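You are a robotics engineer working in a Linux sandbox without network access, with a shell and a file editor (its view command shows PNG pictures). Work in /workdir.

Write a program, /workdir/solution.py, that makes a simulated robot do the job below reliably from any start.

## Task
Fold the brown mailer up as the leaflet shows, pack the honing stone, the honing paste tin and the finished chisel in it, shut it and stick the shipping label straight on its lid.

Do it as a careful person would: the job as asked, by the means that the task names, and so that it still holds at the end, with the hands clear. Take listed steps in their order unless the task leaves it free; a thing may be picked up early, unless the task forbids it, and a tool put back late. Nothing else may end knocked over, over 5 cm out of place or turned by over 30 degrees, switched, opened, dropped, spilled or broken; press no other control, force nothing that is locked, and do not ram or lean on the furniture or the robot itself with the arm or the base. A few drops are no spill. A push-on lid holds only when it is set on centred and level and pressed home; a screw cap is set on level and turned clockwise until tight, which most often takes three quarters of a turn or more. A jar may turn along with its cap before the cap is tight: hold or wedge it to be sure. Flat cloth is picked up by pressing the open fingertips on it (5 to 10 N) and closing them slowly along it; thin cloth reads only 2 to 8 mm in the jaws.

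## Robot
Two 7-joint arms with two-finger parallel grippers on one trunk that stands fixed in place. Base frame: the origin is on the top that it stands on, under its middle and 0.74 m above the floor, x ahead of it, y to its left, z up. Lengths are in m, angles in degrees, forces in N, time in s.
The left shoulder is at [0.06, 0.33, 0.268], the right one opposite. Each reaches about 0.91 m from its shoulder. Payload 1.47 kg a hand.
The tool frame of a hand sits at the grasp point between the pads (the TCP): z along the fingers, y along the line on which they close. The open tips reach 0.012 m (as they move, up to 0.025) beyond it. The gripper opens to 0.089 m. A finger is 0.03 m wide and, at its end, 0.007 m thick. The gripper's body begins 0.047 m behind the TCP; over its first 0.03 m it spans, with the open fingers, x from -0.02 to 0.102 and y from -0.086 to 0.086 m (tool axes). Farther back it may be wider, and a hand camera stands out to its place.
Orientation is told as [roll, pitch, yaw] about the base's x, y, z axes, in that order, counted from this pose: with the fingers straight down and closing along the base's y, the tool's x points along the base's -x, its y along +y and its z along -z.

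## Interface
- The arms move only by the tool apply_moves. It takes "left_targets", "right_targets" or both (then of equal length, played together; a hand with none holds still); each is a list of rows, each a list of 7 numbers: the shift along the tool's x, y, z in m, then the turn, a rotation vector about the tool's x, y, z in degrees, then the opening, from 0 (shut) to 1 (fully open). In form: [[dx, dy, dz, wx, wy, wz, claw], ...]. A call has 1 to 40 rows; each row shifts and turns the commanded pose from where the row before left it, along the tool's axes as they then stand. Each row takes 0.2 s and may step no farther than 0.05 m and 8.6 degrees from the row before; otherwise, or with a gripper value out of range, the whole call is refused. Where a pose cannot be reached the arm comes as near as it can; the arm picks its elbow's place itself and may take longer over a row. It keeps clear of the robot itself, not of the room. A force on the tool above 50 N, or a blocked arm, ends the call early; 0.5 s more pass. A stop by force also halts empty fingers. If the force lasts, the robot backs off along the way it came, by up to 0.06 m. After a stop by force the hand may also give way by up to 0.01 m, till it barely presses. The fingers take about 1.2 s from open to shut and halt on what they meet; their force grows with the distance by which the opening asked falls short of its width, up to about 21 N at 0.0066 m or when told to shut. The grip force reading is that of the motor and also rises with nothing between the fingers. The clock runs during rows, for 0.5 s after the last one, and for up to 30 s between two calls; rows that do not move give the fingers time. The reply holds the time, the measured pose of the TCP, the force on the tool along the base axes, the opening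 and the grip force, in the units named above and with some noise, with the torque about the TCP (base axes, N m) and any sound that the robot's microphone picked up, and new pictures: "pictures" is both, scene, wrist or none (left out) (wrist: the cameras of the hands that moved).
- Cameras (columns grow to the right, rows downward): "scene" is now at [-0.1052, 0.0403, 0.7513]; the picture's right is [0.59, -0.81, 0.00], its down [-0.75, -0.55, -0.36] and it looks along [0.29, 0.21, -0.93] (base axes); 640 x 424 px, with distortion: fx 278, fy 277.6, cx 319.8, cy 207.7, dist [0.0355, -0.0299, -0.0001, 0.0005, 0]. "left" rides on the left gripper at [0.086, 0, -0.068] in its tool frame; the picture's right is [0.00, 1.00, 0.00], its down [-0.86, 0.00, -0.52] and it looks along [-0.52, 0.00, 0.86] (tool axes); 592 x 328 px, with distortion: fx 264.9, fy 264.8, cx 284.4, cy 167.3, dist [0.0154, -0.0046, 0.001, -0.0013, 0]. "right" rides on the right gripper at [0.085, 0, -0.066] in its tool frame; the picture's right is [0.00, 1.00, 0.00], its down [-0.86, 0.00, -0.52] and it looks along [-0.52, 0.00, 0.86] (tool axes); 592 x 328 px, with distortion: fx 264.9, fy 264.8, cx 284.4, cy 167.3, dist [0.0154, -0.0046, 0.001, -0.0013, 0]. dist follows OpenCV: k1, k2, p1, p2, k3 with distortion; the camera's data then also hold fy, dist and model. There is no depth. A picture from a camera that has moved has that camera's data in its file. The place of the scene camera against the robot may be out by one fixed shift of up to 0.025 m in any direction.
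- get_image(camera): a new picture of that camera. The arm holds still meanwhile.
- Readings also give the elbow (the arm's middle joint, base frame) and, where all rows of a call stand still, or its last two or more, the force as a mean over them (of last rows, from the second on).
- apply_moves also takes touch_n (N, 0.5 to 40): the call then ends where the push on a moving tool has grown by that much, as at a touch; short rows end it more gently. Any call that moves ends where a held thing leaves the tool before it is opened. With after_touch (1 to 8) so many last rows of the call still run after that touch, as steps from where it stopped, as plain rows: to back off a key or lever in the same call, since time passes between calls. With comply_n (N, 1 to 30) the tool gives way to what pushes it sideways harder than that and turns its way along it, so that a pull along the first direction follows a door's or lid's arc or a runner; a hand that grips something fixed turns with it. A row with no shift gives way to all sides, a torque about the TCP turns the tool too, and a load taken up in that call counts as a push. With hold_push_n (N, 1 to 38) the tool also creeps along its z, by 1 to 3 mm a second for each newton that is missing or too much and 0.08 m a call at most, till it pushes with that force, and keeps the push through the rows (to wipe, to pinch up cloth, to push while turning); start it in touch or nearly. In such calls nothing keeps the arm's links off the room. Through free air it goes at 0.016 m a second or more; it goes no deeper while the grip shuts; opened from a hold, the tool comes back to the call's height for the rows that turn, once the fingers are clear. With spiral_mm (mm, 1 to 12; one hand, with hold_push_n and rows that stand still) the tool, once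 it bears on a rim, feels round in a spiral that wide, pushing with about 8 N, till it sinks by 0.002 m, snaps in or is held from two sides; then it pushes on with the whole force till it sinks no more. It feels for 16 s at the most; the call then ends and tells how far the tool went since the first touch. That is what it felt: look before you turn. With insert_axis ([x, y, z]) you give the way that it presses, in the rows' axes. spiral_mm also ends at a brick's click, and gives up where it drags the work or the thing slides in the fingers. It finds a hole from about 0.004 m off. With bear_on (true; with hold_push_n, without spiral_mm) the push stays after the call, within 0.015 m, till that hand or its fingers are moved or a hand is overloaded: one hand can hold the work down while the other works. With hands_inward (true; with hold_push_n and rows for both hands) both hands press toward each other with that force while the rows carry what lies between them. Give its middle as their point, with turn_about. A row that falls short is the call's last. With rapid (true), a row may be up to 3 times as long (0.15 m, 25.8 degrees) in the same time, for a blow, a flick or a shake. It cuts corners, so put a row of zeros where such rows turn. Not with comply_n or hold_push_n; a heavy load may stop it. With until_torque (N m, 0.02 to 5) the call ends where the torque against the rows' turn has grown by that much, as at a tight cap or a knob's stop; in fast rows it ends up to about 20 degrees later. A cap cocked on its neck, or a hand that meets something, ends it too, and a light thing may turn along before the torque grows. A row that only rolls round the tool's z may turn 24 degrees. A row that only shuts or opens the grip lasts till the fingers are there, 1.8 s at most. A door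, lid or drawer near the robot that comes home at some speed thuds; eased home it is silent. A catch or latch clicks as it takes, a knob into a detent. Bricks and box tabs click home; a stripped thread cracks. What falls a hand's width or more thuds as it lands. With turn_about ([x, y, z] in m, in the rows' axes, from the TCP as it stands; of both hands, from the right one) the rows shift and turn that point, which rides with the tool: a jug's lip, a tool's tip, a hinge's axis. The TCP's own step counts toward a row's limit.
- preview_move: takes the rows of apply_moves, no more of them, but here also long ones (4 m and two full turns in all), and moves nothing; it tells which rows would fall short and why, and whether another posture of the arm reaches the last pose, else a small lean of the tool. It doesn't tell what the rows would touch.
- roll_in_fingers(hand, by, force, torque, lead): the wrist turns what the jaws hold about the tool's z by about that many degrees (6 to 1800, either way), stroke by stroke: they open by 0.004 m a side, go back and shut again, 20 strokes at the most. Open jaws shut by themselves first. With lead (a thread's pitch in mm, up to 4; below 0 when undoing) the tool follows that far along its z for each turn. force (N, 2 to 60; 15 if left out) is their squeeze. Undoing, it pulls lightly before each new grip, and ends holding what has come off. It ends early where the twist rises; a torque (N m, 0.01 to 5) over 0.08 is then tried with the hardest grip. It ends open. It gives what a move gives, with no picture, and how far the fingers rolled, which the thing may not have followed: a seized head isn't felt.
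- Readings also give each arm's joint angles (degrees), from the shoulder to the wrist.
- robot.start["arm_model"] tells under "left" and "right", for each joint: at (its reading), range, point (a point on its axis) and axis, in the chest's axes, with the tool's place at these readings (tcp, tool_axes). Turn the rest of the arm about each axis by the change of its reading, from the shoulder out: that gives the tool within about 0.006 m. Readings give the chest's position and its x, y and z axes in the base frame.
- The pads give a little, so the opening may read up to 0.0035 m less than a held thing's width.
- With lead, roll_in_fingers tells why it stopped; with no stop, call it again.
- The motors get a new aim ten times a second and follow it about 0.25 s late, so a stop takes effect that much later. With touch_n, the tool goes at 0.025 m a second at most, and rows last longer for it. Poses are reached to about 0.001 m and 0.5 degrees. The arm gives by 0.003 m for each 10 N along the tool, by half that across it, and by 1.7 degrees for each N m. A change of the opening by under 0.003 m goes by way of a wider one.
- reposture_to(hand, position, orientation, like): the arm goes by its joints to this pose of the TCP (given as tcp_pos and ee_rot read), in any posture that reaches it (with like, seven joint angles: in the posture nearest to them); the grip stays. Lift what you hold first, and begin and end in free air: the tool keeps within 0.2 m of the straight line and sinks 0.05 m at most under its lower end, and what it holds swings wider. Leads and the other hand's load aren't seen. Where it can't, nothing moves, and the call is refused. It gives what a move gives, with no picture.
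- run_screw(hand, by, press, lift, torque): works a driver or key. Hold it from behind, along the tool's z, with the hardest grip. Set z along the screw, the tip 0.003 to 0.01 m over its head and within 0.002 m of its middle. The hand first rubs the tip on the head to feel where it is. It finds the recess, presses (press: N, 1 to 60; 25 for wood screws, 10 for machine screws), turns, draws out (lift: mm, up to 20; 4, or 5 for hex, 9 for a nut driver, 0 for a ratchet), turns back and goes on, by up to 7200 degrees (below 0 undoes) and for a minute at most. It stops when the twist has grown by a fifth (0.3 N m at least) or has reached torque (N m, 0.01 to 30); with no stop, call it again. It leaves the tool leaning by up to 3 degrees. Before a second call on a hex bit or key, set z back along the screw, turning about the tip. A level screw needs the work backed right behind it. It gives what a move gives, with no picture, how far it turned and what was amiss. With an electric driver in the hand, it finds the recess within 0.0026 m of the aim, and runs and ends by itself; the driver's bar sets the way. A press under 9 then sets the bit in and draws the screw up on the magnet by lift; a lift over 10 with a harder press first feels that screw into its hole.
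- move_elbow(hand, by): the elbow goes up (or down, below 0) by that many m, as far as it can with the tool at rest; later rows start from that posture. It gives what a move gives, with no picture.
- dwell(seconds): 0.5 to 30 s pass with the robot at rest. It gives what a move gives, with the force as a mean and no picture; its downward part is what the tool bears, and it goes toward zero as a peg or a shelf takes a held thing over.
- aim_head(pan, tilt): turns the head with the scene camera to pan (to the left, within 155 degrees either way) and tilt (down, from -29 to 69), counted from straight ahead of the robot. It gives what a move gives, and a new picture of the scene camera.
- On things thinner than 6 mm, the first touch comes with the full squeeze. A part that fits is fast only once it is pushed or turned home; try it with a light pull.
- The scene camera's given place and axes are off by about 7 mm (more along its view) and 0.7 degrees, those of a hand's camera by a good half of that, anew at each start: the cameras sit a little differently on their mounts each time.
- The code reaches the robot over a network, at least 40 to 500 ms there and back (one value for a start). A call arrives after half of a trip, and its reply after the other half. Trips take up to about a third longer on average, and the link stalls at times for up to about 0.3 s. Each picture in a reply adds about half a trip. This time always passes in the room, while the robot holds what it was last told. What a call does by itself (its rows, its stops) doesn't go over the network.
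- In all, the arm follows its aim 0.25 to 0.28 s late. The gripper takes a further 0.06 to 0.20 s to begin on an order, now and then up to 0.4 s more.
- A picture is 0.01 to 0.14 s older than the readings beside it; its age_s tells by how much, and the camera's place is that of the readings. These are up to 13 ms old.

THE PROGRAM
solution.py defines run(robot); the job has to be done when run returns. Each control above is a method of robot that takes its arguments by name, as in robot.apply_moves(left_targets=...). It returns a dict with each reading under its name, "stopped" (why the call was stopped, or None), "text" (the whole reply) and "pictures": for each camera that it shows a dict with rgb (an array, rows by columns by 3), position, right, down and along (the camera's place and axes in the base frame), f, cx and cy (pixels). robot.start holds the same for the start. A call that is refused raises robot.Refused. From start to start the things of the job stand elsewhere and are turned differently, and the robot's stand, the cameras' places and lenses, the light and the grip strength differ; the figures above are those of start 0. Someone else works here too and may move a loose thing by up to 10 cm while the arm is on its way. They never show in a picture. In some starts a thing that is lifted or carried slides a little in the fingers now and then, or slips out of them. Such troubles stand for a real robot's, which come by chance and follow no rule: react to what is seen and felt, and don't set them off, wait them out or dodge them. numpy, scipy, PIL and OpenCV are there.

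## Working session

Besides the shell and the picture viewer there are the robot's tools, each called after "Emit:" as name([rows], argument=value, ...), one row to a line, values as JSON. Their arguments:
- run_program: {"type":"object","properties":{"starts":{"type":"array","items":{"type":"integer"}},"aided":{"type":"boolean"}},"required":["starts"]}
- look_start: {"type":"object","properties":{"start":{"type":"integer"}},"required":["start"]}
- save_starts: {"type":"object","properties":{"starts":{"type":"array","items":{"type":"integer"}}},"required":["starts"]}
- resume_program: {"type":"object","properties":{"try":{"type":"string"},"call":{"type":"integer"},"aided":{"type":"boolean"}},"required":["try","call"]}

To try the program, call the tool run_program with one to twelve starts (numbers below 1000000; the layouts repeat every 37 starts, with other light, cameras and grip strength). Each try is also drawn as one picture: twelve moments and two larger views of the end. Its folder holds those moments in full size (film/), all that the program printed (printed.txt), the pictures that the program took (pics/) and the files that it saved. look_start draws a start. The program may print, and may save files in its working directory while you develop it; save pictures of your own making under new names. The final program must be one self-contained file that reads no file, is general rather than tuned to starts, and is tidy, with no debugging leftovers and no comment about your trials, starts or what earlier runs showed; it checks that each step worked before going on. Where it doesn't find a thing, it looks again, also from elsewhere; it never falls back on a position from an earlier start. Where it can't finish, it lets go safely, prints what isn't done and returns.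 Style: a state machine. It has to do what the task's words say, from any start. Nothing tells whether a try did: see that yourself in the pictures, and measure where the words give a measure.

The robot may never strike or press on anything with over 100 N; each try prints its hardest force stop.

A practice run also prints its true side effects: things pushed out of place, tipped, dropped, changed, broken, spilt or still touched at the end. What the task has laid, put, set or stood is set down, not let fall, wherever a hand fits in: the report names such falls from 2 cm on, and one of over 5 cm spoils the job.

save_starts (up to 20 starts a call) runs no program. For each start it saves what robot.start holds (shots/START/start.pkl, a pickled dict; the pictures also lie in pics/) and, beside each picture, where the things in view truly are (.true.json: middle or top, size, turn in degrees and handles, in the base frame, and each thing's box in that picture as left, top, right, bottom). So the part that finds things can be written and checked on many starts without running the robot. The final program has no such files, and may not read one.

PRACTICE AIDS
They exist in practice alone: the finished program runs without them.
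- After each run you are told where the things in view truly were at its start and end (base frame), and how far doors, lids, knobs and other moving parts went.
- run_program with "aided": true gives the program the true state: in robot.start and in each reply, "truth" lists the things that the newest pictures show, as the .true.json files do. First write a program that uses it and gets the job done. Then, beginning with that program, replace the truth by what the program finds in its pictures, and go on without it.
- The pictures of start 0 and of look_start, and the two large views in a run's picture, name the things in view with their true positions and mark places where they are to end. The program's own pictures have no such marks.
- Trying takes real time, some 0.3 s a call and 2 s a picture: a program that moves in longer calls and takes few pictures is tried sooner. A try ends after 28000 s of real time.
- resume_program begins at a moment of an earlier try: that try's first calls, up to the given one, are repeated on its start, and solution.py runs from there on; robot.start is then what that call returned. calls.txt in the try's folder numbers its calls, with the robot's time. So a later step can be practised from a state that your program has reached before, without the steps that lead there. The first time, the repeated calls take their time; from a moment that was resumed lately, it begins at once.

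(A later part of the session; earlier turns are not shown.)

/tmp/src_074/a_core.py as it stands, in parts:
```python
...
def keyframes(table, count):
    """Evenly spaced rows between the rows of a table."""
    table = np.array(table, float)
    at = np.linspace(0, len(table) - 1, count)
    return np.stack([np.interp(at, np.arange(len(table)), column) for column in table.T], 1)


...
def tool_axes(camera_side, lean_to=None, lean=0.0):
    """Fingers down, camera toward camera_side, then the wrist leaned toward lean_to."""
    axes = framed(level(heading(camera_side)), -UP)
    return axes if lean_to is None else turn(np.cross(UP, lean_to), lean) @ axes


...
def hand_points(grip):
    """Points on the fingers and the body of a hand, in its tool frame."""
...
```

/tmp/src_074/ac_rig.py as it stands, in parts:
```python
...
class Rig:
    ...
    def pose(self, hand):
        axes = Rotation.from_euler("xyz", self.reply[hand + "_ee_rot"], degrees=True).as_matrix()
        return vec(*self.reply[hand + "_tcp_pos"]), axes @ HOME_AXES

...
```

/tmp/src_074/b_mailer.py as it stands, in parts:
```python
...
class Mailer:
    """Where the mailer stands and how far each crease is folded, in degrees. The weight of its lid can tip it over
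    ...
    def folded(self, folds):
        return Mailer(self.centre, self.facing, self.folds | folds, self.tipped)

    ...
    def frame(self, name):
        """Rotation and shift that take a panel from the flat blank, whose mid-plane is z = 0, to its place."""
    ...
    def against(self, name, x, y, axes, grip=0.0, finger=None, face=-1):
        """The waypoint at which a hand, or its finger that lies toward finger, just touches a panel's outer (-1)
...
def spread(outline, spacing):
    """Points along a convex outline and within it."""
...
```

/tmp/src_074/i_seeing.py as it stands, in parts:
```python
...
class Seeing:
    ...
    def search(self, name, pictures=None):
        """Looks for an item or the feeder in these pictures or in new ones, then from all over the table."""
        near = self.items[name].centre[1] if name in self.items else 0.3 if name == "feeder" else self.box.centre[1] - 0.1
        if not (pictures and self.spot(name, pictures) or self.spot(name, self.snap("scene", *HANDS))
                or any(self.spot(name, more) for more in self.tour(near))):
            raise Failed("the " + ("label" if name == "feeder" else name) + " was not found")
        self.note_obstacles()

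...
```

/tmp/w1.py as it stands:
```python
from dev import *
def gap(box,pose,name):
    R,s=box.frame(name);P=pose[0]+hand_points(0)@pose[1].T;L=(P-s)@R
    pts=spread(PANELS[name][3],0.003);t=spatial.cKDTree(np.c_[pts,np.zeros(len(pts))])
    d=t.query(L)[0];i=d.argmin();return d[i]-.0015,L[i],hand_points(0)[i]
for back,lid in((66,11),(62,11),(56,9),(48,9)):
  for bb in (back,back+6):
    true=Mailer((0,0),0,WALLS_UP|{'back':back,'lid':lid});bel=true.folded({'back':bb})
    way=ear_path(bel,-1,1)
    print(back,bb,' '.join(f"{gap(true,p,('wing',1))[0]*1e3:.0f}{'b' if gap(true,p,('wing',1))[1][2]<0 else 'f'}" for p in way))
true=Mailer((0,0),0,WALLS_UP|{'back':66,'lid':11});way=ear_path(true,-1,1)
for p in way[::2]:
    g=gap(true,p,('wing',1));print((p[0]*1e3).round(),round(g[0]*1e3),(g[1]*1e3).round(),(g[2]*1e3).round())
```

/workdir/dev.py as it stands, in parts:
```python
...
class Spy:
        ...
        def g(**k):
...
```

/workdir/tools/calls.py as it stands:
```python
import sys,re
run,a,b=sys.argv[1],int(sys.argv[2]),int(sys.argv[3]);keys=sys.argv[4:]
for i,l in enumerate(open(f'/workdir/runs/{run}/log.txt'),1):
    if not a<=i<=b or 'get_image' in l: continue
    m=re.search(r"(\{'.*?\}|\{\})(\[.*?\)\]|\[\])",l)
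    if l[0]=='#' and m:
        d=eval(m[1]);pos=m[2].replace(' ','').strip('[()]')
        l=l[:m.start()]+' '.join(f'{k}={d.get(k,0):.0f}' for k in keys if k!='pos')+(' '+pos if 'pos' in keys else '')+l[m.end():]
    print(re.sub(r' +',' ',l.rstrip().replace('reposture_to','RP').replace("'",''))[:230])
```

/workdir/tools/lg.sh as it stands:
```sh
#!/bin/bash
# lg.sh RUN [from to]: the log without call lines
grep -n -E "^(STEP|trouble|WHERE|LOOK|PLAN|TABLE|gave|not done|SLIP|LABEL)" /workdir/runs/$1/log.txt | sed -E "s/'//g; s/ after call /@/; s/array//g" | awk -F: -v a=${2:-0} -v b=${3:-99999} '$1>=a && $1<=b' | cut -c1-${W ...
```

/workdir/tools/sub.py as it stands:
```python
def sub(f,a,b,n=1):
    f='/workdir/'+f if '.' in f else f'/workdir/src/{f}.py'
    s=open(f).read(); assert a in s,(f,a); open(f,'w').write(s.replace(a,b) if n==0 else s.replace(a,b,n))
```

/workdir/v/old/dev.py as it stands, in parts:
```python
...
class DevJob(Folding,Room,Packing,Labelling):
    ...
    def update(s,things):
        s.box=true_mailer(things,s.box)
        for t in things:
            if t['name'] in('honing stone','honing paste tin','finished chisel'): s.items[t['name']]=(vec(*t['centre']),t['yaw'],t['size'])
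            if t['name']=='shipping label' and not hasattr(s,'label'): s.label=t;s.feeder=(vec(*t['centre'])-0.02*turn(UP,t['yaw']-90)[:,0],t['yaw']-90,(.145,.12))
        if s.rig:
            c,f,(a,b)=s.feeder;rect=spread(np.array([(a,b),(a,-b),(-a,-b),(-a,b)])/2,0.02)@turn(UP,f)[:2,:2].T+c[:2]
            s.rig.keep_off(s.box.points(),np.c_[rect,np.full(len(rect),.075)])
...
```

```bash
cd /workdir && sed -i '1i import sys;sys.path.insert(0,"/workdir")' /tmp/w1.py && python /tmp/w1.py; for r in runs/074_*; do echo $r; grep -m1 -A16 "STEP ('fold_ears', 1)" $r/log.txt >/dev/null; n=$(grep -n -m1 "fold_ears:144" $r/log.txt | cut -d: -f1); sed -n "$((n-1)),${n}p" $r/log.txt | sed -E "s/^(#[0-9]+).*\{(.*)\}/\1 \2/; s/'//g; s/[+-]front ear: [-0-9.]+,?//g" | cut -c1-170; done
```

```text
66 66 16f 15b 15f 13b 10f 11f 16f 22f 27f 27f 21f 19f 21f 22f 22f 22f 21f 20f 18f 15f 12f 7f
66 72 12b 12b 14f 11b 11f 14f 18f 25f 31f 28f 23f 22f 24f 25f 25f 25f 25f 24f 22f 19f 15f 10f
62 62 16b 16b 16b 12f 13f 17f 22f 29f 32f 31f 27f 27f 28f 29f 29f 29f 28f 27f 26f 23f 19f 14f
62 68 13f 13f 14b 12f 14f 19f 25f 32f 36f 33f 30f 30f 31f 32f 32f 32f 32f 31f 29f 26f 22f 18f
56 56 15b 18b 16f 17f 22f 27f 33f 38f 40f 41f 40f 40f 40f 39f 39f 38f 37f 36f 34f 32f 30f 28f
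56 62 12b 15b 15f 18f 24f 30f 36f 41f 44f 44f 43f 44f 44f 44f 44f 43f 42f 40f 38f 36f 34f 31f
48 48 18f 19f 23f 27f 33f 40f 40f 40f 41f 41f 41f 41f 40f 40f 39f 38f 37f 36f 35f 33f 31f 30f
48 54 17f 19f 23f 29f 36f 42f 42f 43f 44f 45f 45f 45f 45f 44f 44f 43f 42f 41f 39f 37f 35f 33f
[-109.  168.   36.] 16 [-171.  166.    4.] [ 15.  52. -46.]
[-85. 168.  38.] 15 [-162.  159.    3.] [ -7.  48. -34.]
[-69. 166.  43.] 10 [-179.  162.    2.] [-28.  52. -46.]
[-56. 161.  49.] 16 [-182.  156.   17.] [-28.  52. -46.]
[-45. 150.  56.] 27 [-169.  158.   27.] [-28.  26. -46.]
[-37. 136.  60.] 21 [-204.  165.   17.] [-55.  18. -81.]
[-33. 121.  63.] 21 [-204.  151.   22.] [-55.   9. -81.]
[-33. 108.  64.] 22 [-198.  156.   23.] [-55. -18. -81.]
[-34.  96.  64.] 21 [-202.  138.   22.] [-55. -18. -81.]
[-39.  85.  61.] 18 [-203.  125.   20.] [-55. -18. -81.]
[-48.  75.  57.] 12 [-202.  114.   13.] [-55. -18. -81.]
runs/074_start102
#158 front: 92.5,  back: 65.7[([0.353, 0.12, 0.002], 82.0, 0)] 
#159 +back ear: 165.4, front: 92.3, back: 56.0,  lid: 10.5, [([0.352, 0.12, 0.002], 82.0, 0)] 
runs/074_start130
#157 front: 91.8, +back ear: -1.0,  +lid wing: 1.4, back: 62.8, -back ear: -1.0[([0.333, -0.199, 0.003], 80.0, 3)] 
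#158 +back ear: 164.1, front: 91.0, back: 50.1, +lid wing: 106.1,  lid: 8.1, [([0.333, -0.202, 0.003], 81.0, 2)] 
runs/074_start51
#175 front: 89.7, +back ear: -1.0,  +lid wing: 1.4, back: 61.6, -back ear: -1.0[([0.335, -0.16, 0.002], 80.0, 0)] 
#176 +back ear: 165.2, front: 89.5, back: 52.6,  +lid wing: 1.4, lid: 10.5, [([0.334, -0.16, 0.002], 80.0, 0)] 
runs/074_start52
#176 front: 92.0, +back ear: -1.0,  back: 65.2[([0.343, 0.122, 0.002], 84.0, 0)] 
#177 +back ear: 167.3, front: 91.9, back: 53.3,  +lid wing: 11.7, lid: 10.1, [([0.342, 0.122, 0.003], 84.0, 1)] 
runs/074_start58
#140 front: 91.1,  +lid wing: 1.4, back: 64.4[([0.335, -0.159, 0.002], 70.0, 0)] 
#141 +back ear: 166.6, front: 91.0, back: 54.5,  +lid wing: 1.4, lid: 8.9, [([0.334, -0.159, 0.002], 70.0, 0)] 
runs/074_start59
#145 front: 91.0,  back: 62.9[([0.336, 0.159, 0.002], 80.0, 0)] 
#146 +back ear: 165.1, front: 90.8, back: 53.9,  lid: 9.8, [([0.336, 0.158, 0.002], 80.0, 0)] 
runs/074_start80
#148 front: 89.8, +back ear: -1.0,  +lid wing: 1.4, back: 61.0[([0.328, -0.2, 0.002], 90.0, 1)] 
#149 +back ear: 165.8, front: 89.0, back: 52.5,  +lid wing: 1.4, lid: 10.4, [([0.328, -0.2, 0.002], 90.0, 0)] 
runs/074_start82
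#154 front: 90.1, +back ear: -1.0,  back: 65.5[([0.354, 0.124, 0.002], 82.0, 0)] 
#155 +back ear: 169.9, front: 90.5, back: 52.8,  +lid wing: 28.0, lid: 9.6, -outer: 1.1, [([0.353, 0.123, 0.003], 83.0, 1)] 
runs/074_start85
#156 front: 89.2, +back ear: -1.0,  back: 64.2[([0.335, 0.119, 0.003], 80.0, 1)] 
#157 +back ear: 164.8, front: 89.1, back: 54.3,  lid: 9.9, [([0.334, 0.119, 0.003], 80.0, 1)] 
runs/074_start86
#149 front: 91.3, +back ear: -1.0,  back: 65.9[([0.37, 0.12, 0.002], 93.0, 0)] 
#150 +back ear: 165.4, front: 91.3, back: 55.1,  lid: 10.1, [([0.369, 0.12, 0.002], 93.0, 0)] 
runs/074_start91
#165 front: 92.3,  back: 66.5[([0.331, 0.083, 0.002], 80.0, 0)] 
#166 +back ear: 166.2, front: 92.2, back: 55.0,  lid: 10.9, [([0.33, 0.082, 0.002], 80.0, 0)] 
runs/074_start99
#156 front: 95.7, +back ear: -1.0,  +lid wing: 1.4, back: 61.8[([0.332, -0.203, 0.004], 90.0, 5)] 
#157 +back ear: 168.4, front: 95.0, back: 46.3, +lid wing: 108.1,  lid: 8.9, [([0.332, -0.205, 0.004], 92.0, 4)] 
```

```bash
cd /workdir && cat > /tmp/w1.py <<'E'
import sys;sys.path.insert(0,"/workdir")
from dev import *
pts=spread(PANELS['wing',1][3],0.003);T=spatial.cKDTree(np.c_[pts,np.zeros(len(pts))])
pl=spread(PANELS['lid'][3],0.004);TL=spatial.cKDTree(np.c_[pl,np.zeros(len(pl))])
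HP=hand_points(0)
body=np.array([(x,y,z) for x in np.linspace(-28,37,8) for y in np.linspace(-52,52,14) for z in np.linspace(-46,-156,16)])/1e3
HP=np.vstack([HP,body])
def gap(box,pose,name,t=T):
    R,s=box.frame(name);P=pose[0]+HP@pose[1].T;L=(P-s)@R
    d=t.query(L)[0];i=d.argmin();return d[i]-.0015,L[i],HP[i]
def path(box,table):
    way=[]
    for angle,bearing,lean in keyframes(table,21):
        axes=tool_axes(box.x,cos(bearing)*box.x+sin(bearing)*box.y,lean)
        way.append((angle,box.folded({('back ear',1):angle}).against(('back ear',1),-0.087,EAR+0.04,axes)))
    return way
for table in ([(0, 90, 47), (45, 90, 44), (88, 85, 30), (132, 75, 18), (176, 60, 16)],
  [(0, 90, 50), (45, 88, 52), (88, 78, 44), (132, 66, 26), (176, 55, 19)],
  [(0, 90, 52), (45, 85, 54), (88, 75, 42), (132, 65, 24), (176, 55, 18)],
  [(0, 88, 51), (45, 80, 51), (88, 72, 38), (132, 65, 22), (176, 55, 18)],
  ):
  print(table)
  for back in (66,54):
   bel=Mailer((0,0),0,WALLS_UP|{'back':back,'lid':11});way=path(bel,table)
   for pull in (0,8,16):
    o=[]
    for a,p in way:
        true=bel.folded({'back':back+pull*cos(min(a*0.9,150))});g=gap(true,p,('wing',1));o.append(f"{g[0]*1e3:3.0f}{'b' if g[1][2]<0 else 'f'}")
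    print(back,f'{pull:2d}',''.join(o))
   print('   z',' '.join(f"{(p[0]+HP@p[1].T)[:,2].min()*1e3:3.0f}" for a,p in way))
E
python /tmp/w1.py
```

```text
[(0, 90, 47), (45, 90, 44), (88, 85, 30), (132, 75, 18), (176, 60, 16)]
66  0  15b 14f 12f 10f 11f 16f 21f 27f 27f 21f 19f 21f 22f 22f 22f 21f 20f 18f 15f 12f  7f
66  8  16b 15b 12f 10b  8b  5f 11f 18f 24f 16f 15f 20f 23f 26f 29f 30f 32f 32f 31f 28f 24f
66 16  17f 16f 13f 10f  7f  4f  0f  9f 17f 13f 12f 19f 25f 30f 35f 40f 43f 42f 41f 39f 36f
   z  15  17  19  22  25  28  30  33  35  36  37  38  38  38  38  37  36  35  33  31  28
54  0  17f 16f 18f 23f 29f 34f 38f 40f 41f 41f 40f 40f 39f 39f 39f 37f 36f 34f 32f 30f 29f
54  8  18b 16b 14b 12f 16f 22f 28f 34f 35f 35f 38f 39f 40f 41f 41f 40f 40f 39f 37f 36f 34f
54 16  21f 18f 15f 10f  7f 10f 18f 25f 30f 30f 35f 39f 40f 42f 43f 43f 43f 43f 42f 40f 38f
   z   9  12  16  20  24  28  32  35  38  40  42  42  43  43  42  41  40  37  34  31  28
[(0, 90, 50), (45, 88, 52), (88, 78, 44), (132, 66, 26), (176, 55, 19)]
66  0  19b 19f 19b 19f 21f 24f 28f 34f 39f 41f 38f 35f 34f 34f 32f 30f 29f 26f 22f 17f 12f
66  8  21b 21b 19f 19b 18b 17f 18f 25f 32f 37f 35f 34f 36f 38f 38f 39f 39f 38f 36f 34f 29f
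66 16  22f 21b 20f 19b 17f 16f 11f 16f 25f 33f 33f 33f 38f 42f 43f 43f 43f 43f 41f 39f 37f
   z  14  16  18  21  23  26  29  31  33  34  35  35  35  35  35  35  34  33  31  29  27
54  0  21f 22f 24f 29f 34f 40f 40f 41f 41f 41f 40f 40f 39f 39f 38f 37f 36f 34f 33f 31f 29f
54  8  23b 22b 20b 20f 24f 29f 35f 38f 38f 39f 39f 39f 40f 40f 40f 40f 39f 39f 37f 36f 34f
54 16  25f 24f 21f 19f 18f 20f 25f 33f 36f 37f 38f 39f 40f 42f 42f 43f 43f 42f 42f 40f 38f
   z   8  11  15  19  23  27  31  34  36  38  39  40  40  40  39  39  37  35  32  29  26
[(0, 90, 52), (45, 85, 54), (88, 75, 42), (132, 65, 24), (176, 55, 18)]
66  0  21b 22f 22b 23f 25f 29f 33f 38f 41f 41f 39f 37f 36f 34f 32f 30f 28f 26f 22f 17f 11f
66  8  24b 23b 21f 22f 21f 22f 23f 29f 35f 39f 36f 36f 37f 38f 39f 39f 39f 38f 36f 33f 28f
66 16  25f 24f 22f 21b 20f 19b 15f 20f 28f 35f 33f 35f 39f 42f 43f 44f 43f 43f 41f 39f 37f
   z  13  15  17  20  23  25  28  30  32  33  34  35  35  35  36  35  34  33  31  29  27
54  0  24b 25f 28f 33f 39f 41f 40f 41f 41f 41f 41f 40f 39f 39f 38f 37f 36f 34f 33f 31f 29f
54  8  25b 25b 23f 24f 28f 34f 38f 38f 38f 39f 39f 39f 40f 40f 40f 40f 39f 39f 37f 36f 34f
54 16  28b 27b 24f 22b 22f 25f 30f 35f 36f 37f 38f 39f 41f 42f 43f 43f 43f 43f 42f 40f 38f
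   z   7  11  14  18  22  26  30  33  36  38  39  39  40  40  40  39  37  35  33  30  27
[(0, 88, 51), (45, 80, 51), (88, 72, 38), (132, 65, 22), (176, 55, 18)]
66  0  20b 21b 20f 22f 26f 32f 36f 40f 41f 41f 39f 37f 35f 34f 31f 29f 27f 25f 21f 16f 11f
66  8  23f 22b 20f 19b 19f 22f 26f 32f 37f 37f 36f 36f 37f 38f 38f 38f 39f 38f 36f 33f 28f
66 16  24f 23f 21b 18f 17f 15f 15f 23f 30f 33f 32f 35f 39f 42f 43f 44f 43f 43f 41f 40f 37f
   z  14  16  17  20  22  25  28  30  32  33  34  35  36  36  36  36  35  33  32  30  27
54  0  23b 25f 29f 35f 41f 40f 40f 41f 41f 41f 41f 40f 39f 39f 38f 37f 36f 34f 33f 31f 29f
54  8  24b 24f 22f 24f 30f 38f 38f 38f 38f 39f 39f 39f 40f 40f 40f 40f 40f 39f 37f 36f 34f
54 16  27b 25b 22b 19f 21f 27f 33f 35f 36f 37f 38f 39f 41f 42f 43f 43f 43f 43f 42f 40f 38f
   z   8  11  15  18  22  26  29  33  35  38  39  40  40  40  40  40  38  36  33  30  27
```

```bash
cd /workdir && python - <<'E'
import sys;sys.path.insert(0,'tools')
from sub import sub
sub('c_paths','[(0, 90, 47), (45, 90, 44), (88, 85, 30), (132, 75, 18), (176, 60, 16)]','[(0, 89, 49), (45, 81, 50), (88, 73, 37), (132, 66, 21), (176, 56, 18)]')
E
W=420 tools/lg.sh 074_start85 | sed -n '2,3p'; W=200 tools/lg.sh 074_start85 | sed -n '30,75p'
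```

```text
30:TABLE [ 0.364 -0.4    0.8  ] (-0.2,-0.0,-0.0) 
31:PLAN 22.7 1 0 1 li(0.33,0.12,20,s-1,0.14) fr(0.36,0.12,-10,s-1,0.13) ba(0.36,0.12,-10,s-1,0.01) e(0.33,0.12,-10,s1,0.04) e(0.33,0.08,20,s-1,0.08) si(0.33,0.08,0,s1,0.04) w(0.31,0.16,-20,s1,0.26) w(0.31,0.16,0,s-1,0.24) tu(0.31,0.16,0,s1,0.00) fi(0.31,0.16,0,s1,0.02)
222:LOOK 29 1.3s ( 0.9, 0.1,-0.0)  {} 
231:LOOK 30 3.5s (-0.1,-0.4, 0.2)  {-be: 90, back: 52} 
239:LOOK 31 4.0s (-0.1,-0.1, 0.1)  {-fe: 90, back: 53} 
240:STEP (fold_side, 1)@201
246:LOOK 32 2.3s ( 1.1,-0.4,-0.1)  {} 
253:LOOK 33 2.8s ( 0.4, 0.1, 0.1)  {} 
262:LOOK 34 3.7s (-0.7, 0.2, 0.3)  {back: 85, -be: 91} 
270:LOOK 35 2.5s (-2.3,-0.9, 0.4)  {lid: -15, back: 84} 
281:LOOK 36 3.1s (-0.5,-0.0, 0.1) +be:84/90 {+o: 90, +t: 8, +i: 9} 
304:LOOK 37 3.1s (-0.4,-0.6,-0.0) +t:76/66 +i:104/114 {+t: 76, +i: 104} 
305:STEP (fold_side, -1)@259
315:LOOK 38 1.8s (-0.3,-0.9,-0.1) +t:76/66 +i:104/114 {-o: 92, -t: 5, -i: 6} 
332:LOOK 39 1.7s (-0.2,-1.1, 0.1) +t:76/66 +i:104/114 {} 
333:STEP (fold_wing, 1)@284
342:LOOK 40 2.0s (-0.3,-1.9, 0.1) +t:76/66 +i:104/114 {} 
346:LOOK 41 2.5s (-0.3,-0.9, 0.3) +t:76/66 +i:104/114 {} 
360:LOOK 42 2.4s (-0.3,-1.2,-0.1) +i:103/68 {} 
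371:LOOK 43 3.2s (-0.9,-1.0, 0.2)  {+w: 61, lid: -2} 
382:LOOK 44 4.9s (-0.1,-1.2, 0.1)  {+w: 89, lid: -6} 
383:STEP (fold_side, 1)@328
389:LOOK 45 2.2s ( 0.3,-0.5, 0.1) +t:67/41 +i:38/68 {} 
397:LOOK 46 2.2s ( 0.9,-0.5, 0.1) +t:67/41 +i:40/68 {} 
402:LOOK 47 2.3s ( 0.3,-0.4,-0.5) +o:39/44 +i:42/68 {} 
410:LOOK 48 2.6s ( 0.4,-0.1, 0.1) +t:63/41 +i:43/68 {} 
423:LOOK 49 3.9s (-0.1, 0.2, 0.0)  {lid: -18, back: 86} 
431:LOOK 50 3.2s (-0.2, 0.7, 0.0) +t:55/35 +i:41/62 {+o: 74, +t: 55, +i: 41} 
452:LOOK 51 2.5s (-0.4, 0.7,-0.1) +t:77/68 +i:104/112 +w:86/77 {+t: 77, +i: 104} 
453:STEP (fold_wing, -1)@390
462:LOOK 52 2.4s (-0.1,-1.1, 0.2) +t:76/68 +i:104/112 +w:85/77 {} 
469:LOOK 53 5.9s ( 1.6,-8.7,-0.5) +t:76/60 +w:87/77 {} 
470:WHERE [fold_wing:264, hold_tray:256, look:76, observe:89, observe:67] (np.int64(5), np.int64(5), ([0.208, 0.279, 0.483, 0.168]), ([0, 0, 0, 0]))
471:trouble: the mailer is not seen as it should be
477:LOOK 54 7.4s (-179.8,128.4,-68.7) +t:76/54 +i:104/97 +w:87/77 {} 
478:WHERE [observe:89, observe:67] (np.int64(5), np.int64(5), ([0.246, 0.279, 0.504, 0.168]), ([0, 0, 0, 0]))
479:trouble: the mailer is not seen as it should be
522:WHERE [search_mailer:103] (np.int64(5), np.int64(5), ([0.347, 0.248, 0.472, 0.168]), ([0, 0, 0, 0]))
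523:trouble: the mailer was not found
524:STEP (fold_wing, -1)@451
528:LOOK 76 5.7s (309.8,-162.6,91.3)  {} 
529:WHERE [fold_wing:264, hold_tray:256, look:76, observe:89, observe:67] 
530:trouble: the mailer is not seen as it should be
535:LOOK 77 6.0s (309.8,-162.6,91.3)  {} 
536:WHERE [observe:89, observe:67] (np.int64(5), np.int64(5), ([0.246, 0.279, 0.504, 0.168]), ([0, 0, 0, 0]))
537:trouble: the mailer is not seen as it should be
579:WHERE [search_mailer:103] (np.int64(5), np.int64(5), ([0.345, 0.248, 0.472, 0.168]), ([0, 0, 0, 0]))
580:trouble: the mailer was not found
```

```bash
cd /workdir && python tools/calls.py 074_start85 281 304 '+outer' '+top' '+inner' back front 2>&1 | cut -c1-230; python tools/calls.py 074_start85 453 477 '+outer' '+top' '+inner' pos 2>&1 | cut -c1-230
```

```text
LOOK 36 3.1s (-0.5,-0.0, 0.1) +be:84/90 {+o: 90, +t: 8, +i: 9}
#238 453s fold_side:202<act:110 l[334.4 177.6 40. ] F=[-0.4, -0.4, 1.5] w=33.1 +outer=90 +top=0 +inner=76 back=0 front=0
#239 456s fold_side:205<act:110 l[333.4 188.7 38.7] F=[-0.6, 1.9, 5.2] w=9.5 r[315.8 -24.4 47.1] F=[0.8, -2.5, 0.1] w=3.0 +outer=90 +top=0 +inner=110 back=0 front=0
#240 458s set_grip:132<stroke_home:226 l[333.2 189.6 38.8] F=[0.4, 0.7, -0.4] w=12.4 +outer=90 +top=0 +inner=110 back=0 front=0
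#241 459s stroke_home:227<fold_side:214 l[332.8 189.1 49. ] F=[1.3, 1.4, -1.3] w=13.4 +outer=90 +top=0 +inner=108 back=0 front=0
#242 460s set_grip:132<stroke_home:228 l[333.1 189.5 49.2] F=[1.2, 3.7, 0.0] w=9.1 r[315.1 -24.8 47.3] F=[-0.7, -2.9, 1.3] w=3.0 +outer=90 +top=0 +inner=112 back=0 front=0
#243 462s stroke_home:229<fold_side:214 l[333.6 189. 38.4] F=[-0.2, 4.2, 3.1] w=9.1 r[314.8 -25. 46.6] F=[-1.3, -3.0, 0.8] w=3.0 +outer=90 +top=0 +inner=111 back=0 front=0
#244 464s set_grip:132<stroke_home:226 l[333. 188.7 37.8] F=[0.8, 1.0, 1.1] w=12.7 +outer=90 +top=0 +inner=108 back=0 front=0
#245 465s stroke_home:227<fold_side:214 l[333.5 188.8 49.3] F=[0.2, 1.5, -1.8] w=12.7 +outer=90 +top=0 +inner=108 back=0 front=0
#246 466s set_grip:132<stroke_home:228 l[333. 189.4 49. ] F=[0.2, 2.3, -0.8] w=9.8 +outer=90 +top=0 +inner=112 back=0 front=0
#247 469s stroke_home:229<fold_side:214 l[334.8 188.6 37.9] F=[0.9, 2.7, 2.8] w=9.8 r[314.6 -25.2 46.4] F=[-0.7, -2.8, -0.2] w=3.1 +outer=90 +top=0 +inner=112 back=0 front=0
#248 471s set_grip:132<stroke_home:226 l[333.8 188.6 36.5] F=[-0.2, 0.5, 1.3] w=13.4 +outer=90 +top=0 +inner=108 back=0 front=0
#249 472s stroke_home:227<fold_side:214 l[334.7 189.3 49.1] F=[-0.1, -0.8, -1.0] w=13.4 +outer=90 +top=0 +inner=109 back=0 front=0
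#250 474s set_grip:132<stroke_home:228 l[334.6 190.1 49.2] F=[0.8, 1.4, -0.4] w=9.8 +outer=90 +top=0 +inner=113 back=0 front=0
#251 477s stroke_home:229<fold_side:214 l[336.2 189.6 40.4] F=[-0.1, 3.7, 8.4] w=9.8 +outer=90 +top=0 +inner=113 back=0 front=0
#252 478s set_grip:132<stroke_home:232 l[336.3 189.5 40.6] F=[0.1, -0.7, 0.1] w=12.7 +outer=90 +top=0 +inner=110 back=0 front=0
#253 479s stroke_home:233<fold_side:214 l[333.5 189.3 36.2] F=[-0.1, 0.0, 0.6] w=13.1 +outer=90 +top=0 +inner=110 back=0 front=0
#254 481s set_grip:132<stroke_home:234 l[333.5 189.8 36. ] F=[1.4, 3.0, 1.0] w=9.2 r[314.7 -25. 46.7] F=[-0.8, -2.6, 0.8] w=3.3 +outer=90 +top=0 +inner=113 back=0 front=0
#255 482s set_grip:132<let_go:20 r[315.2 -24.2 47.1] F=[0.3, 0.0, -0.3] w=28.7 +outer=90 +top=0 +inner=114 back=0 front=0
#256 483s withdraw:139<let_go:22 r[343.3 -26.1 111.1] F=[-0.3, -0.2, -0.7] w=28.7 +outer=90 +top=0 +inner=114 back=0 front=89
LOOK 37 3.1s (-0.4,-0.6,-0.0) +t:76/66 +i:104/114 {+t: 76, +i: 104}
STEP (fold_wing, -1) after call 390
#391 721s set_grip:132<let_go:20 r[348.4 -28.8 36.5] F=[-0.5, 0.5, 0.8] w=26.5 +outer=90 +top=0 +inner=112 0.333,0.076,0.002],90.0,0
#392 722s withdraw:139<let_go:22 r[345.9 -27.4 105.4] F=[0.2, 0.1, 0.3] w=26.5 +outer=90 +top=0 +inner=112 0.333,0.076,0.002],90.0,0
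#393 723s travel:158<stand_by:36 r[347.9 -28.5 120.1] F=[0.1, 0.4, -0.7] w=26.5 +outer=90 +top=0 +inner=112 0.333,0.076,0.002],90.0,0
#394 725s swing:172<travel:163 RP r[437.3 -83. 307.5] F=[0.0, 0.2, -0.2] w=26.5 +outer=90 +top=0 +inner=112 0.333,0.076,0.002],90.0,0
#395 727s carry:74<bring:101 l[323.2 264.5 35.7] F=[0.8, 1.2, -0.4] w=9.2 +outer=90 +top=0 +inner=112 0.308,0.159,0.002],90.0,0
LOOK 52 2.4s (-0.1,-1.1, 0.2) +t:76/68 +i:104/112 +w:85/77 {}
#399 731s swing:172<travel:163 RP r[412.6 -0.3 307.2] F=[-1.0, 1.0, 0.0] w=26.5 +outer=90 +top=0 +inner=112 0.308,0.159,0.002],90.0,0
#400 733s set_grip:132<let_go:20 l[323.3 264.5 36. ] F=[-0.2, -0.4, 0.3] w=26.4 +outer=89 +top=0 +inner=100 0.309,0.167,0.002],91.0,0
#401 734s withdraw:139<let_go:22 l[322.8 265.6 109.2] F=[-0.6, -0.3, -0.1] w=26.8 +outer=89 +top=0 +inner=100 0.326,0.172,0.048],92.0,36
LOOK 53 5.9s ( 1.6,-8.7,-0.5) +t:76/60 +w:87/77 {}
WHERE [fold_wing:264, hold_tray:256, look:76, observe:89, observe:67] (np.int64(5), np.int64(5), array([0.208, 0.279, 0.483, 0.168]), array([0, 0, 0, 0]))
trouble: the mailer is not seen as it should be
#405 742s travel:158<stand_by:36 l[323.5 265.4 123.5] F=[0.3, 0.6, -0.9] w=26.8 +outer=89 +top=0 +inner=100 0.331,0.174,0.055],94.0,37
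#406 743s swing:172<travel:163 RP l[412.9 318.9 307.4] F=[-0.4, -0.4, -0.8] w=27.5 +outer=88 +top=0 +inner=97 0.488,0.305,0.203],162.0,48
LOOK 54 7.4s (-179.8,128.4,-68.7) +t:76/54 +i:104/97 +w:87/77 {}
```

```bash
cd /workdir && cat src/i_seeing.py; for r in runs/074_*; do echo -n "$r: "; grep -c "click" $r/log.txt; grep "click" $r/log.txt | sed -E 's/^(#[0-9]+) [0-9]+s ([a-z_:0-9<]+).*heard/\1 \2/' | cut -c1-90; done
```

```text
# ---------------------------------------------------------------- looking

SURVEY_VIEWS = (-25, 0.36, 40), (100, 0.36, 25), (40, 0.3, 25)      # bearing, distance and slant, for the left hand
ENOUGH = {STONE: 0.35, TIN: 0.35, CHISEL: 0.3, "feeder": 0.65, "label": 0.6}        # of a thing must be seen to count


class Seeing:
    """Keeps what is known of the table up to date."""

    def snap(self, *names):
        """New pictures of these cameras."""
        hulls = {hand: np.c_[centres[0], radii] for hand in HANDS for centres, radii in [self.rig.balls(hand)]}
        return [Picture(self.cameras[name], self.rig.call("get_image", camera=name)["pictures"][name],
                        np.vstack([FEET_BALLS] + [hulls[hand][HAND_BALLS * (hand == name):] for hand in HANDS])) for name in names]

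    def snap_from(self, hand, waypoint):
        """As a list, the hand's picture from there; none if it cannot get there."""
        try:
            self.go(hand, waypoint)
        except NoWay:
            return []
        return self.snap(hand)

    def tour(self, near):
        """Pictures from one place after another, all over the table; first of the part near that y."""
        for y in sorted(np.linspace(self.table[1] + 0.15, self.table[2] - 0.15, 5), key=lambda y: abs(y - near)):
            hand = near_hand(y)
            self.stand_by(other(hand))
            self.let_go(hand)
            for x, bearing, slant in ((0.24, 0, 30), (0.15, 70, 30)):
                yield self.snap_from(hand, view(vec(x, y, 0), bearing * side_of(hand), 0.4, slant)) + self.snap("scene")

    def survey(self):
        """Finds the flat blank, fits the cameras to it, finds everything else and plans the work."""
        self.cameras = {"scene": Camera((0.015, 0.015, 0.017), 0.7)} | {hand: Camera((0.003, 0.003, 0.005), 0.4) for hand in HANDS}
        self.rig.call("aim_head", pan=0, tilt=69)
        for hand in sorted(HANDS, key=lambda hand: -side_of(hand) * self.rig.pose(hand)[0][1]):
            self.go(hand, parked(hand))
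        pictures = self.snap("scene", *HANDS)
        if self.try_number > 1:
            pictures += [picture for more in self.tour(0) for picture in more[:-1]]
        box = rough_blank(pictures)
        for hand in HANDS:
            for bearing, distance, slant in SURVEY_VIEWS:
                pictures += self.snap_from(hand, view(box.at(-0.04, 0), bearing * side_of(hand), distance, slant))
            self.go(hand, parked(hand))
        box, support = calibrated_blank(box, pictures)
        if support < 0.15:
            raise Failed("the mailer was not found")
        self.box, self.table = box, table_bounds(pictures, box)
        self.rig.edge = self.table[0]
        self.settle({name: 0 for name in box.folds if name not in ("front", "back", "lid")})
        for name in (*ITEMS, "feeder"):
            self.search(name, pictures)
        self.plan_places()

    def observe(self, expected):
        """Sees how the mailer stands, after work that should have brought the expected folds, and if things were moved."""
        self.unsettle(*expected)
        before, pictures = self.box.folded(self.settled), self.snap("scene", *HANDS)
        may_tip = before.folded(expected).folds["back"] > 6 and not any(self.is_rolled(side) for side in SIDES)
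        box, support = track_mailer(before, expected, self.settled, pictures, may_tip)
        self.box = box if support > 0.06 else before.folded(expected)
        if self.box is not box:
            raise Failed("the mailer is not seen as it should be")
        if box.folds["lid"] < 30:
            for name in [*self.items, *self.packed]:
                self.spot(name, pictures, doubtful=True)
        self.note_obstacles()

    def look(self, expected=None):
        """Observes in the course of a step, which ends here if the mailer has tipped over or got away."""
        before = self.box
        self.observe(expected or {})
        box, pressing = self.box, any(self.holds(hand, kind) for hand in HANDS for kind in ("base", "flat side", "side top"))
        if box.tipped:
            raise Failed("the mailer has tipped over backward")
        if pressing and np.linalg.norm(box.at(0, 0.1) - before.at(0, 0.1)) + 0.002 * abs(box.facing - before.facing) > 0.025:
            raise Failed("the mailer has moved under the holding hand")
        return box

    def settle(self, folds):
        """Notes folds that are known, and that stay as they are till they are worked on."""
        self.settled |= folds
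        self.box = self.box.folded(folds)

    def unsettle(self, *names):
        self.settled = {name: fold for name, fold in self.settled.items() if name not in names}

    def search_mailer(self):
        """Looks for a mailer that is not where it was, all over the table."""
        pictures = self.snap("scene", *HANDS)
        for more in self.tour(self.box.centre[1]):
            pictures = pictures[:3] + more
            pose = best_pose(*template(self.box, pictures[0].eye - self.box.centre),
                             [(picture, picture.evidence("card")) for picture in pictures], (0.28, 0, 0), (0.2, 0.5, 60), 0.04)[0]
            box, support = track_mailer(self.box.moved(pose[:2], pose[2]), {}, self.settled, pictures, self.box.folds["back"] > 10)
            if support > 0.12:
                self.box = box
                return
        raise Failed("the mailer was not found")

    def on_table(self, place):
        return -0.08 < place[0] < self.table[0] + 0.01 and self.table[1] - 0.02 < place[1] < self.table[2] + 0.02

    def spot(self, name, pictures, doubtful=False):
        """Notes where an item or the feeder is, if the pictures show it; from doubtful ones, only if it has moved."""
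        if name == "feeder":
            pose, share = locate(name, pictures, LABEL_HEIGHT, lambda place: self.on_table(place) and trunk_gap(place) > 0.03)
            if share > ENOUGH[name]:
                self.label = self.feeder = vec(*pose[:2], LABEL_HEIGHT), pose[2]
            return share > ENOUGH[name]
        known = self.items.get(name)
        pose, share = locate(name, pictures, CARD / 2, self.on_table, known and (*known.centre[:2], known.facing))
        if share < ENOUGH[name] + 0.15 * doubtful:
            return False
        centre = vec(*pose[:2], 0)
        item = Item(name, centre + CARD * UP * (np.linalg.norm(self.box.points() - centre, axis=1).min() < 0.016), pose[2])
        if all(self.is_rolled(side) for side in SIDES) and (np.abs(self.box.local(centre)[:2]) < (0.055, 0.095)).all():
            if not doubtful:
                self.packed[name] = self.box.local(centre)
                self.items.pop(name, None)
        elif not (doubtful and known and np.linalg.norm(item.centre - known.centre) < 0.015):
            self.items[name] = item
            self.packed.pop(name, None)
        return True

    def search(self, name, pictures=None):
        """Looks for an item or the feeder in these pictures or in new ones, then from all over the table."""
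        near = self.items[name].centre[1] if name in self.items else 0.3 if name == "feeder" else self.box.centre[1] - 0.1
        if not (pictures and self.spot(name, pictures) or self.spot(name, self.snap("scene", *HANDS))
                or any(self.spot(name, more) for more in self.tour(near))):
            raise Failed("the " + ("label" if name == "feeder" else name) + " was not found")
        self.note_obstacles()

    def find(self, name, hand):
        """Looks at an item or the feeder from where that hand is. Tells whether it was seen from there."""
        seen = self.spot(name, self.snap(hand))
        if not seen:
            self.search(name)
        self.note_obstacles()
        return seen

    def slip(self, name, hand, place, rotation, pictures):
        """How far a thing that should be at that place and rotation in a hand's frame has slid between the pads: a
        shift and a turn about the TCP, in that frame; and whether it is seen there at all."""
        position, axes = self.rig.pose(hand)

        def parts(values):
            swing = turn(EY, values[2]) @ turn(EX, values[3] * (name == "label"))
            return likeness(name, pictures, position + axes @ (swing @ place + vec(values[0], 0, values[1])), axes @ swing @ rotation)

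        doubts = vec(0.02, 0.008 if name == "label" else 0.003, 15, 15)
        most = parts(np.zeros(4))[..., 1].sum()
        values = climb(lambda values: parts(values)[..., 0].sum() / most - 0.05 * ((values / doubts) ** 2).sum(), np.zeros(4), doubts / 4)
        found = parts(values).sum(1)
        return vec(values[0], 0, values[1]), values[2], (found[:, 0] / found[:, 1]).max() > 0.25

    def spot_laid_label(self):
        """Notes where the label lies on the lid, if it is seen there."""
        pose, share = locate("label", self.snap("scene", *HANDS), LID_TOP, lambda place: np.linalg.norm((place[:2] - self.box.centre[:2])) < 0.13)
        if share > ENOUGH["label"]:
            self.label = vec(*pose[:2], LID_TOP), self.box.facing + wrap(pose[2] - self.box.facing, 90)
        return share > ENOUGH["label"]
runs/074_start102: 2
#275 stroke_home:229<fold_side:214: click, click
#352 press:286<hold_down:69: click, click | stopped in row 5 (left hand): touch
runs/074_start130: 0
runs/074_start51: 2
#263 stroke_home:229<fold_side:214: click, click
#286 stroke_home:229<fold_side:214: click, click
runs/074_start52: 2
#270 stroke_home:229<fold_side:214: click, click
#293 stroke_home:229<fold_side:214: click, click
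runs/074_start58: 2
#228 set_grip:132<stroke_home:226: click, click
#254 stroke_home:229<fold_side:214: click, click
runs/074_start59: 2
#231 stroke_home:229<fold_side:214: click, click
#254 stroke_home:229<fold_side:214: click, click
runs/074_start80: 2
#266 stroke_home:229<fold_side:214: click, click
#286 press:286<hold_down:69: click, click | stopped in row 6 (right hand): touch
runs/074_start82: 2
#241 stroke_home:229<fold_side:214: click, click
#264 stroke_home:229<fold_side:214: click, click
runs/074_start85: 1
#278 stroke_home:229<fold_side:214: click, click
runs/074_start86: 2
#236 stroke_home:229<fold_side:214: click, click
#259 stroke_home:229<fold_side:214: click, click
runs/074_start91: 2
#250 stroke_home:227<fold_side:214: click, click
#275 set_grip:132<stroke_home:228: click, click
runs/074_start99: 0
```

```bash
cd /workdir && cat > /tmp/s1.py <<'E'
import re,sys,glob
for r in sorted(glob.glob('runs/074_*')):
    L=open(r+'/log.txt').read().split('\n');last={};pos=None
    for i,l in enumerate(L):
        m=re.search(r"(\{'.*?\}|\{\})(\[.*?\)\]|\[\])",l)
        if l[:1]=='#' and m:
            d=eval(m[1]);last.update(d);pos=eval(m[2]) or pos
            if 'fold_side:205' in l:
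                s='+' if re.search(r"l\[[^\]]*\] F=\[[^\]]*\] w=(9|10|11)",l) and last.get('-outer',0)<80 or (last.get('+outer',0)>80 and last.get('+inner',0)>90 and '-' in locals().get('prev','') ) else '-'
                cl=any('click' in k for k in L[i:i+17])
                print(r[-3:],l.split()[0],'OK ' if cl else 'no ',' '.join(f"{k.replace('front ear','fe').replace('back ear','be')}={v:.0f}" for k,v in sorted(last.items()) if 'wing' not in k and 'tuck' not in k and abs(v)>3),pos[0][1:], re.findall(r'w=([\d.]+)',l))
E
python /tmp/s1.py
```

```text
102 #240 no  +be=88 +fe=90 +inner=109 +outer=90 +wall top=71 -be=88 -fe=89 -outer=9 back=84 front=91 lid=-15 (93.0, 0) ['9.7']
102 #271 OK  +be=90 +fe=90 +inner=103 +outer=90 +wall top=78 -be=90 -fe=90 -inner=110 -outer=90 -wall top=70 back=85 front=91 lid=-15 (94.0, 0) ['9.3']
t51 #259 OK  +be=90 +fe=89 +outer=9 -be=90 -fe=90 -inner=108 -outer=90 -wall top=72 back=84 front=88 lid=-15 (91.0, 0) ['9.7']
t51 #282 OK  +be=90 +fe=90 +inner=109 +outer=90 +wall top=71 -be=90 -fe=90 -inner=101 -outer=90 -wall top=80 back=85 front=88 lid=-15 (89.0, 0) ['9.1', '9.5']
t52 #258 OK  +be=88 +fe=90 +inner=109 +outer=90 +wall top=71 -be=90 -fe=87 -outer=9 back=83 front=90 lid=-14 (90.0, 0) ['9.6']
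t52 #289 OK  +be=90 +fe=90 +inner=101 +outer=90 +wall top=79 -be=90 -fe=90 -inner=109 -outer=90 -wall top=71 back=84 front=90 lid=-14 (92.0, 0) ['9.5']
t58 #223 OK  +be=89 +fe=90 +outer=9 -be=90 -fe=90 -inner=108 -outer=90 -wall top=72 back=84 front=90 lid=-15 (90.0, 0) ['2.8', '9.7']
t58 #250 OK  +be=88 +fe=90 +inner=109 +outer=90 +wall top=71 -be=90 -fe=90 -inner=102 -outer=90 -wall top=79 back=85 front=90 lid=-15 (88.0, 0) ['9.1', '9.1']
t59 #227 OK  +be=90 +fe=90 +inner=109 +outer=90 +wall top=71 -be=89 -fe=86 -outer=9 back=84 front=91 lid=-15 (91.0, 0) ['9.7', '2.9']
t59 #250 OK  +be=90 +fe=90 +inner=100 +outer=90 +wall top=80 -be=87 -fe=90 -inner=109 -outer=90 -wall top=71 back=85 front=91 lid=-15 (93.0, 0) ['9.1']
t80 #231 no  +be=87 +fe=85 +outer=8 -be=90 -fe=90 -inner=110 -outer=90 -wall top=70 back=84 front=88 lid=-15 (87.0, 0) ['9.4']
t80 #262 OK  +be=90 +fe=90 +inner=109 +outer=90 +wall top=71 -be=90 -fe=90 -inner=103 -outer=90 -wall top=77 back=84 front=88 lid=-15 (86.0, 0) ['9.4', '9.3']
t82 #237 OK  +be=89 +fe=90 +inner=108 +outer=90 +wall top=72 -be=91 -fe=88 -outer=9 back=84 front=89 lid=-15 (90.0, 0) ['10.0', '2.8']
t82 #260 OK  +be=90 +fe=90 +inner=98 +outer=90 +wall top=82 -be=90 -fe=90 -inner=109 -outer=90 -wall top=71 back=84 front=89 lid=-15 (92.0, 0) ['9.2']
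t85 #239 no  +be=90 +fe=90 +inner=110 +outer=90 +wall top=70 -be=87 -fe=90 -outer=8 back=82 front=89 lid=-15 (93.0, 1) ['9.5', '3.0']
t85 #270 OK  +be=90 +fe=90 +inner=114 +outer=90 +wall top=66 -be=87 -fe=90 -inner=110 -outer=90 -wall top=70 back=83 front=89 lid=-15 (94.0, 0) ['9.4']
t85 #372 no  +be=87 +fe=90 +inner=115 +outer=90 +wall top=65 -be=90 -fe=90 -inner=98 -outer=90 -wall top=82 back=84 front=90 lid=-16 (90.0, 0) ['9.3']
t86 #228 OK  +be=88 +fe=90 +inner=109 +outer=90 +wall top=71 -be=90 -fe=90 -outer=9 back=83 front=90 lid=-15 (80.0, 0) ['9.7', '2.7']
t86 #255 OK  +be=90 +fe=90 +inner=101 +outer=90 +wall top=79 -be=90 -fe=90 -inner=109 -outer=90 -wall top=71 back=84 front=90 lid=-15 (82.0, 0) ['9.0']
t91 #248 OK  +be=90 +fe=90 +inner=107 +outer=90 +wall top=73 -be=90 -fe=89 -outer=9 back=86 front=92 lid=-16 (90.0, 0) ['9.9', '3.2']
t91 #272 OK  +be=90 +fe=90 +inner=98 +outer=90 +wall top=83 -be=88 -fe=90 -inner=109 -outer=90 -wall top=71 back=86 front=91 lid=-16 (92.0, 0) ['9.1']
```

```bash
cd /workdir && cat src/h_label.py; W=220 tools/lg.sh 074_start58 | tail -22
```

```text
# ---------------------------------------------------------------- the label

BEND = LABEL / 6                    # from the label's middle to where its gripped end bends
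BITE = 0.0183                       # from there to the fingertips
CORNER = 0.042                      # from its middle line to the fingers' middle
LABEL_SPOT = (-0.003, 0.025)        # where its middle belongs on the lid
LID_TOP = 0.0645


def on_label(label, side, pitch, roll=0.0, grip=0.0, out=0.0):
    """The hand of that side at a corner of the label's free end. The label is given by its middle and heading."""
    centre, ahead = label[0], level(label[1])
    aside = side * np.cross(UP, ahead)
    tip = centre + BEND * ahead + CORNER * aside + arc(ahead, pitch, BITE + out) + 0.0008 * UP
    return turned(tip_at(tip, tool_axes(aside, ahead, 90 - pitch), grip), centre + BEND * aside, turn(side * ahead, roll))


def laying_path(box, side):
    """The label's far edge meets the lid first; then the rest is lowered on to it."""
    edge = box.at(LABEL_SPOT[0] - LABEL / 2, LABEL_SPOT[1] + side * CORNER, LID_TOP + 0.001)
    return [tip_at(edge + arc(box.x, chord, reach), tool_axes(side * box.y, box.x, 90 - pitch), 0) for chord, pitch, reach in
            keyframes([(76, 70, 0.085), (55, 58, 0.085), (32, 48, 0.0842), (8.3, 40, 0.0816)], 16)]


def regripped(waypoint, shift, swing):
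    """That waypoint for a hand in which the label has slid by shift and turned by swing."""
    axes = waypoint[1] @ turn(EY, -swing)
    return waypoint[0] - axes @ shift, axes, waypoint[2]


def off_label(box, side):
    return moved(laying_path(box, side)[-1], 0.032 * box.x + 0.008 * UP)[:2] + (0.08,)


def on_laid_label(box, side):
    """The hand of that side, as it keeps the label down while the other one lets go."""
    return tip_at(box.at(LABEL_SPOT[0] - 0.017, LABEL_SPOT[1] + 0.005 * side, LID_TOP),
                  tool_axes(side * box.y, side * box.y - 0.6 * box.x, 15), 0)


class Labelling:
    """Takes the label off its feeder and sticks it on the lid."""

    def take_label(self):
        """Peels it from one corner."""
        rig, side = self.rig, self.label_side
        hand = near_hand(side)
        self.stand_by(other(hand))
        self.let_go(hand)
        before = self.feeder
        self.go(hand, view(before[0], before[1], 0.2, 45))
        if not self.find("feeder", hand) or np.linalg.norm(self.feeder[0] - before[0]) > 0.03:
            raise Failed("the label was not where it had been")
        label = self.feeder
        place, axes, grip = on_label(label, side, 5, grip=0.2, out=0.035)
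        self.reach(hand, "label", [(place + 0.025 * UP + 0.01 * level(label[1]), axes, grip), on_label(label, side, 22, 18)], 0.2)
        if rig.move(hand, [(place - 0.003 * UP,), on_label(label, side, 5, grip=0.2)], step=0.005, touch_n=7):
            raise Failed("a finger met the feeder")
        rig.set_grip(hand, 0)
        rig.move(hand, [on_label(label, side, *at) for at in ((12, 4), (18, 10), (22, 18))] + STILL, swing=3)
        place, axes, _ = on_label(label, side, 25)
        if rig.move(hand, [(place + 0.025 * UP, axes)], step=0.004, touch_n=8):
            rig.move(hand, [on_label(label, side, 5)], step=0.01)
            raise Failed("the label would not peel")
        del self.busy[hand]
        self.label_state = "in hand"
        rig.move(hand, [(place + 0.12 * UP, on_label(label, side, 45)[1])], step=0.02)
        rig.load[hand] = np.array([(x, 0, z) for x in (-0.08, -0.04, 0) for z in (0.06, 0.1)])

    def return_label(self):
        """Lays a label that cannot be used back on its feeder."""
        hand, laid = near_hand(self.label_side), on_label(self.feeder, self.label_side, 25)
        self.stand_by(other(hand))
        self.go(hand, moved(laid, 0.06 * UP), [laid])
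        self.rig.move(hand, [moved(laid, 0.004 * UP)], step=0.01, touch_n=6)
        self.engage(hand, "label", 0.1, 0.05)
        self.label_state = "on its feeder"

    def lay_label(self):
        rig, side = self.rig, self.label_side
        hand, helper = near_hand(side), near_hand(-side)
        self.stand_by(helper)
        box = self.look()
        way = laying_path(box, side) + [off_label(box, side)]
        self.go(hand, moved(way[0], 0.03 * UP), way)
        shift, swing, seen = self.slip("label", hand, vec(-CORNER, 0, tip_reach(0) + BITE + BEND), turn(EX, 90), self.snap("scene", helper))
        if seen and (np.linalg.norm(shift) > 0.004 or abs(swing) > 3):
            way = [regripped(pose, shift, swing) for pose in way]
        rig.check(hand, way)
        self.engage(hand, "label", 0.08, 0.04)
        self.label_state = "laid"
        rig.move(hand, way[:1] + STILL * 2, step=0.005)
        rig.move(hand, way[1:-1], step=0.008)
        rig.load[hand] = np.zeros((0, 3))
        try:
            self.hold_down(helper, "label", on_laid_label(box, -side), 12)
        except NoWay:
            pass
        rig.set_grip(hand, 0.08)
        rig.move(hand, way[-1:], step=0.004)
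        self.engage(hand, "air")
        self.let_go(hand, helper)

    def press_label(self):
        """Dabs it all over, so that no part of it can be pushed into a fold."""
        rig, hand = self.rig, near_hand(-self.label_side)
        self.stand_by(other(hand), hand)
        box = self.look()
        if not self.spot_laid_label():
            self.label_state = "on its feeder"
            raise Failed("the label is not on the lid")
        axes, rows = tool_axes(box.x), (-1, 0, 1)
        spots = [self.label[0] * vec(1, 1, 0) + LABEL / 3 * (row * box.x + place * (1 - 2 * (row % 2)) * box.y) + LID_TOP * UP
                 for row in rows for place in rows]
        self.reach(hand, "label", [tip_at(spot + 0.02 * UP, axes, 0) for spot in spots])
        for spot in spots:
            rig.move(hand, [(rig.aim[hand][0] + 0.012 * UP,), tip_at(spot + 0.007 * UP, axes, 0)])
            rig.shift(hand, -0.017 * UP, step=0.003, touch_n=9)
        self.stand_by(hand)
        self.look()
        if not self.spot_laid_label():
            raise Failed("the label did not stay on the lid")
        self.label_state = "pressed"
484:SLIP 54 honing paste tin [-1.6  0.   0.8] 5.6 True (true, ([-0.1,  0.4,  1.1]), 0, -31.0)
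494:LOOK 56 2.0s (-0.0, 0.1,-0.3)  {} 
495:STEP (push_stone_back,)@422
505:STEP (pack, finished chisel)@430
520:SLIP 59 finished chisel [-0.7  0.  -0. ] 1.3 True (true, ([ 0. , -0.3,  0.5]), 0, 0.0)
526:STEP (pack, finished chisel)@447
544:SLIP 62 finished chisel [-2.   0.  -0.3] 3.2 True (true, ([ 1. , -0.5,  0.3]), 0, 118.0)
554:LOOK 64 1.6s ( 0.5,-0.3,-0.1)  {} 
555:STEP (shut,)@471
561:LOOK 65 2.0s ( 1.1,-0.2,-0.1)  {} 
568:LOOK 66 3.2s ( 0.3,-1.1,-0.0)  {back: 89, lid: 33, tuck: 76} 
578:LOOK 67 0.6s ( 1.6, 0.0,-0.3)  {} 
596:LOOK 68 2.9s ( 0.7,-0.6,-0.3) lid:87/94 {back: 88, lid: 87, tuck: 87} 
597:STEP (take_label,)@508
608:STEP (lay_label,)@517
612:LOOK 70 0.6s ( 1.2,-0.2,-0.4) lid:88/94 {} 
617:SLIP 71 label [3.5 0.  0.1] -4.7 True (true, ([-0.6,  4.2, -0.3]), 75, 121.0)
630:STEP (press_label,)@536
636:LOOK 72 0.9s ( 1.0,-0.9,-0.3) lid:86/93 {} 
640:LABEL True [-4. 26. 64.] -3.7 (true, ([-5., 26., 65.]), -4, 2, [0.062, 0.068])
666:LOOK 74 0.7s ( 0.6,-0.9,-0.3) lid:86/92 {} 
670:LABEL True [-2. 25. 64.] -3.6 (true, ([-3., 26., 64.]), -4, 2, [0.062, 0.066])
```

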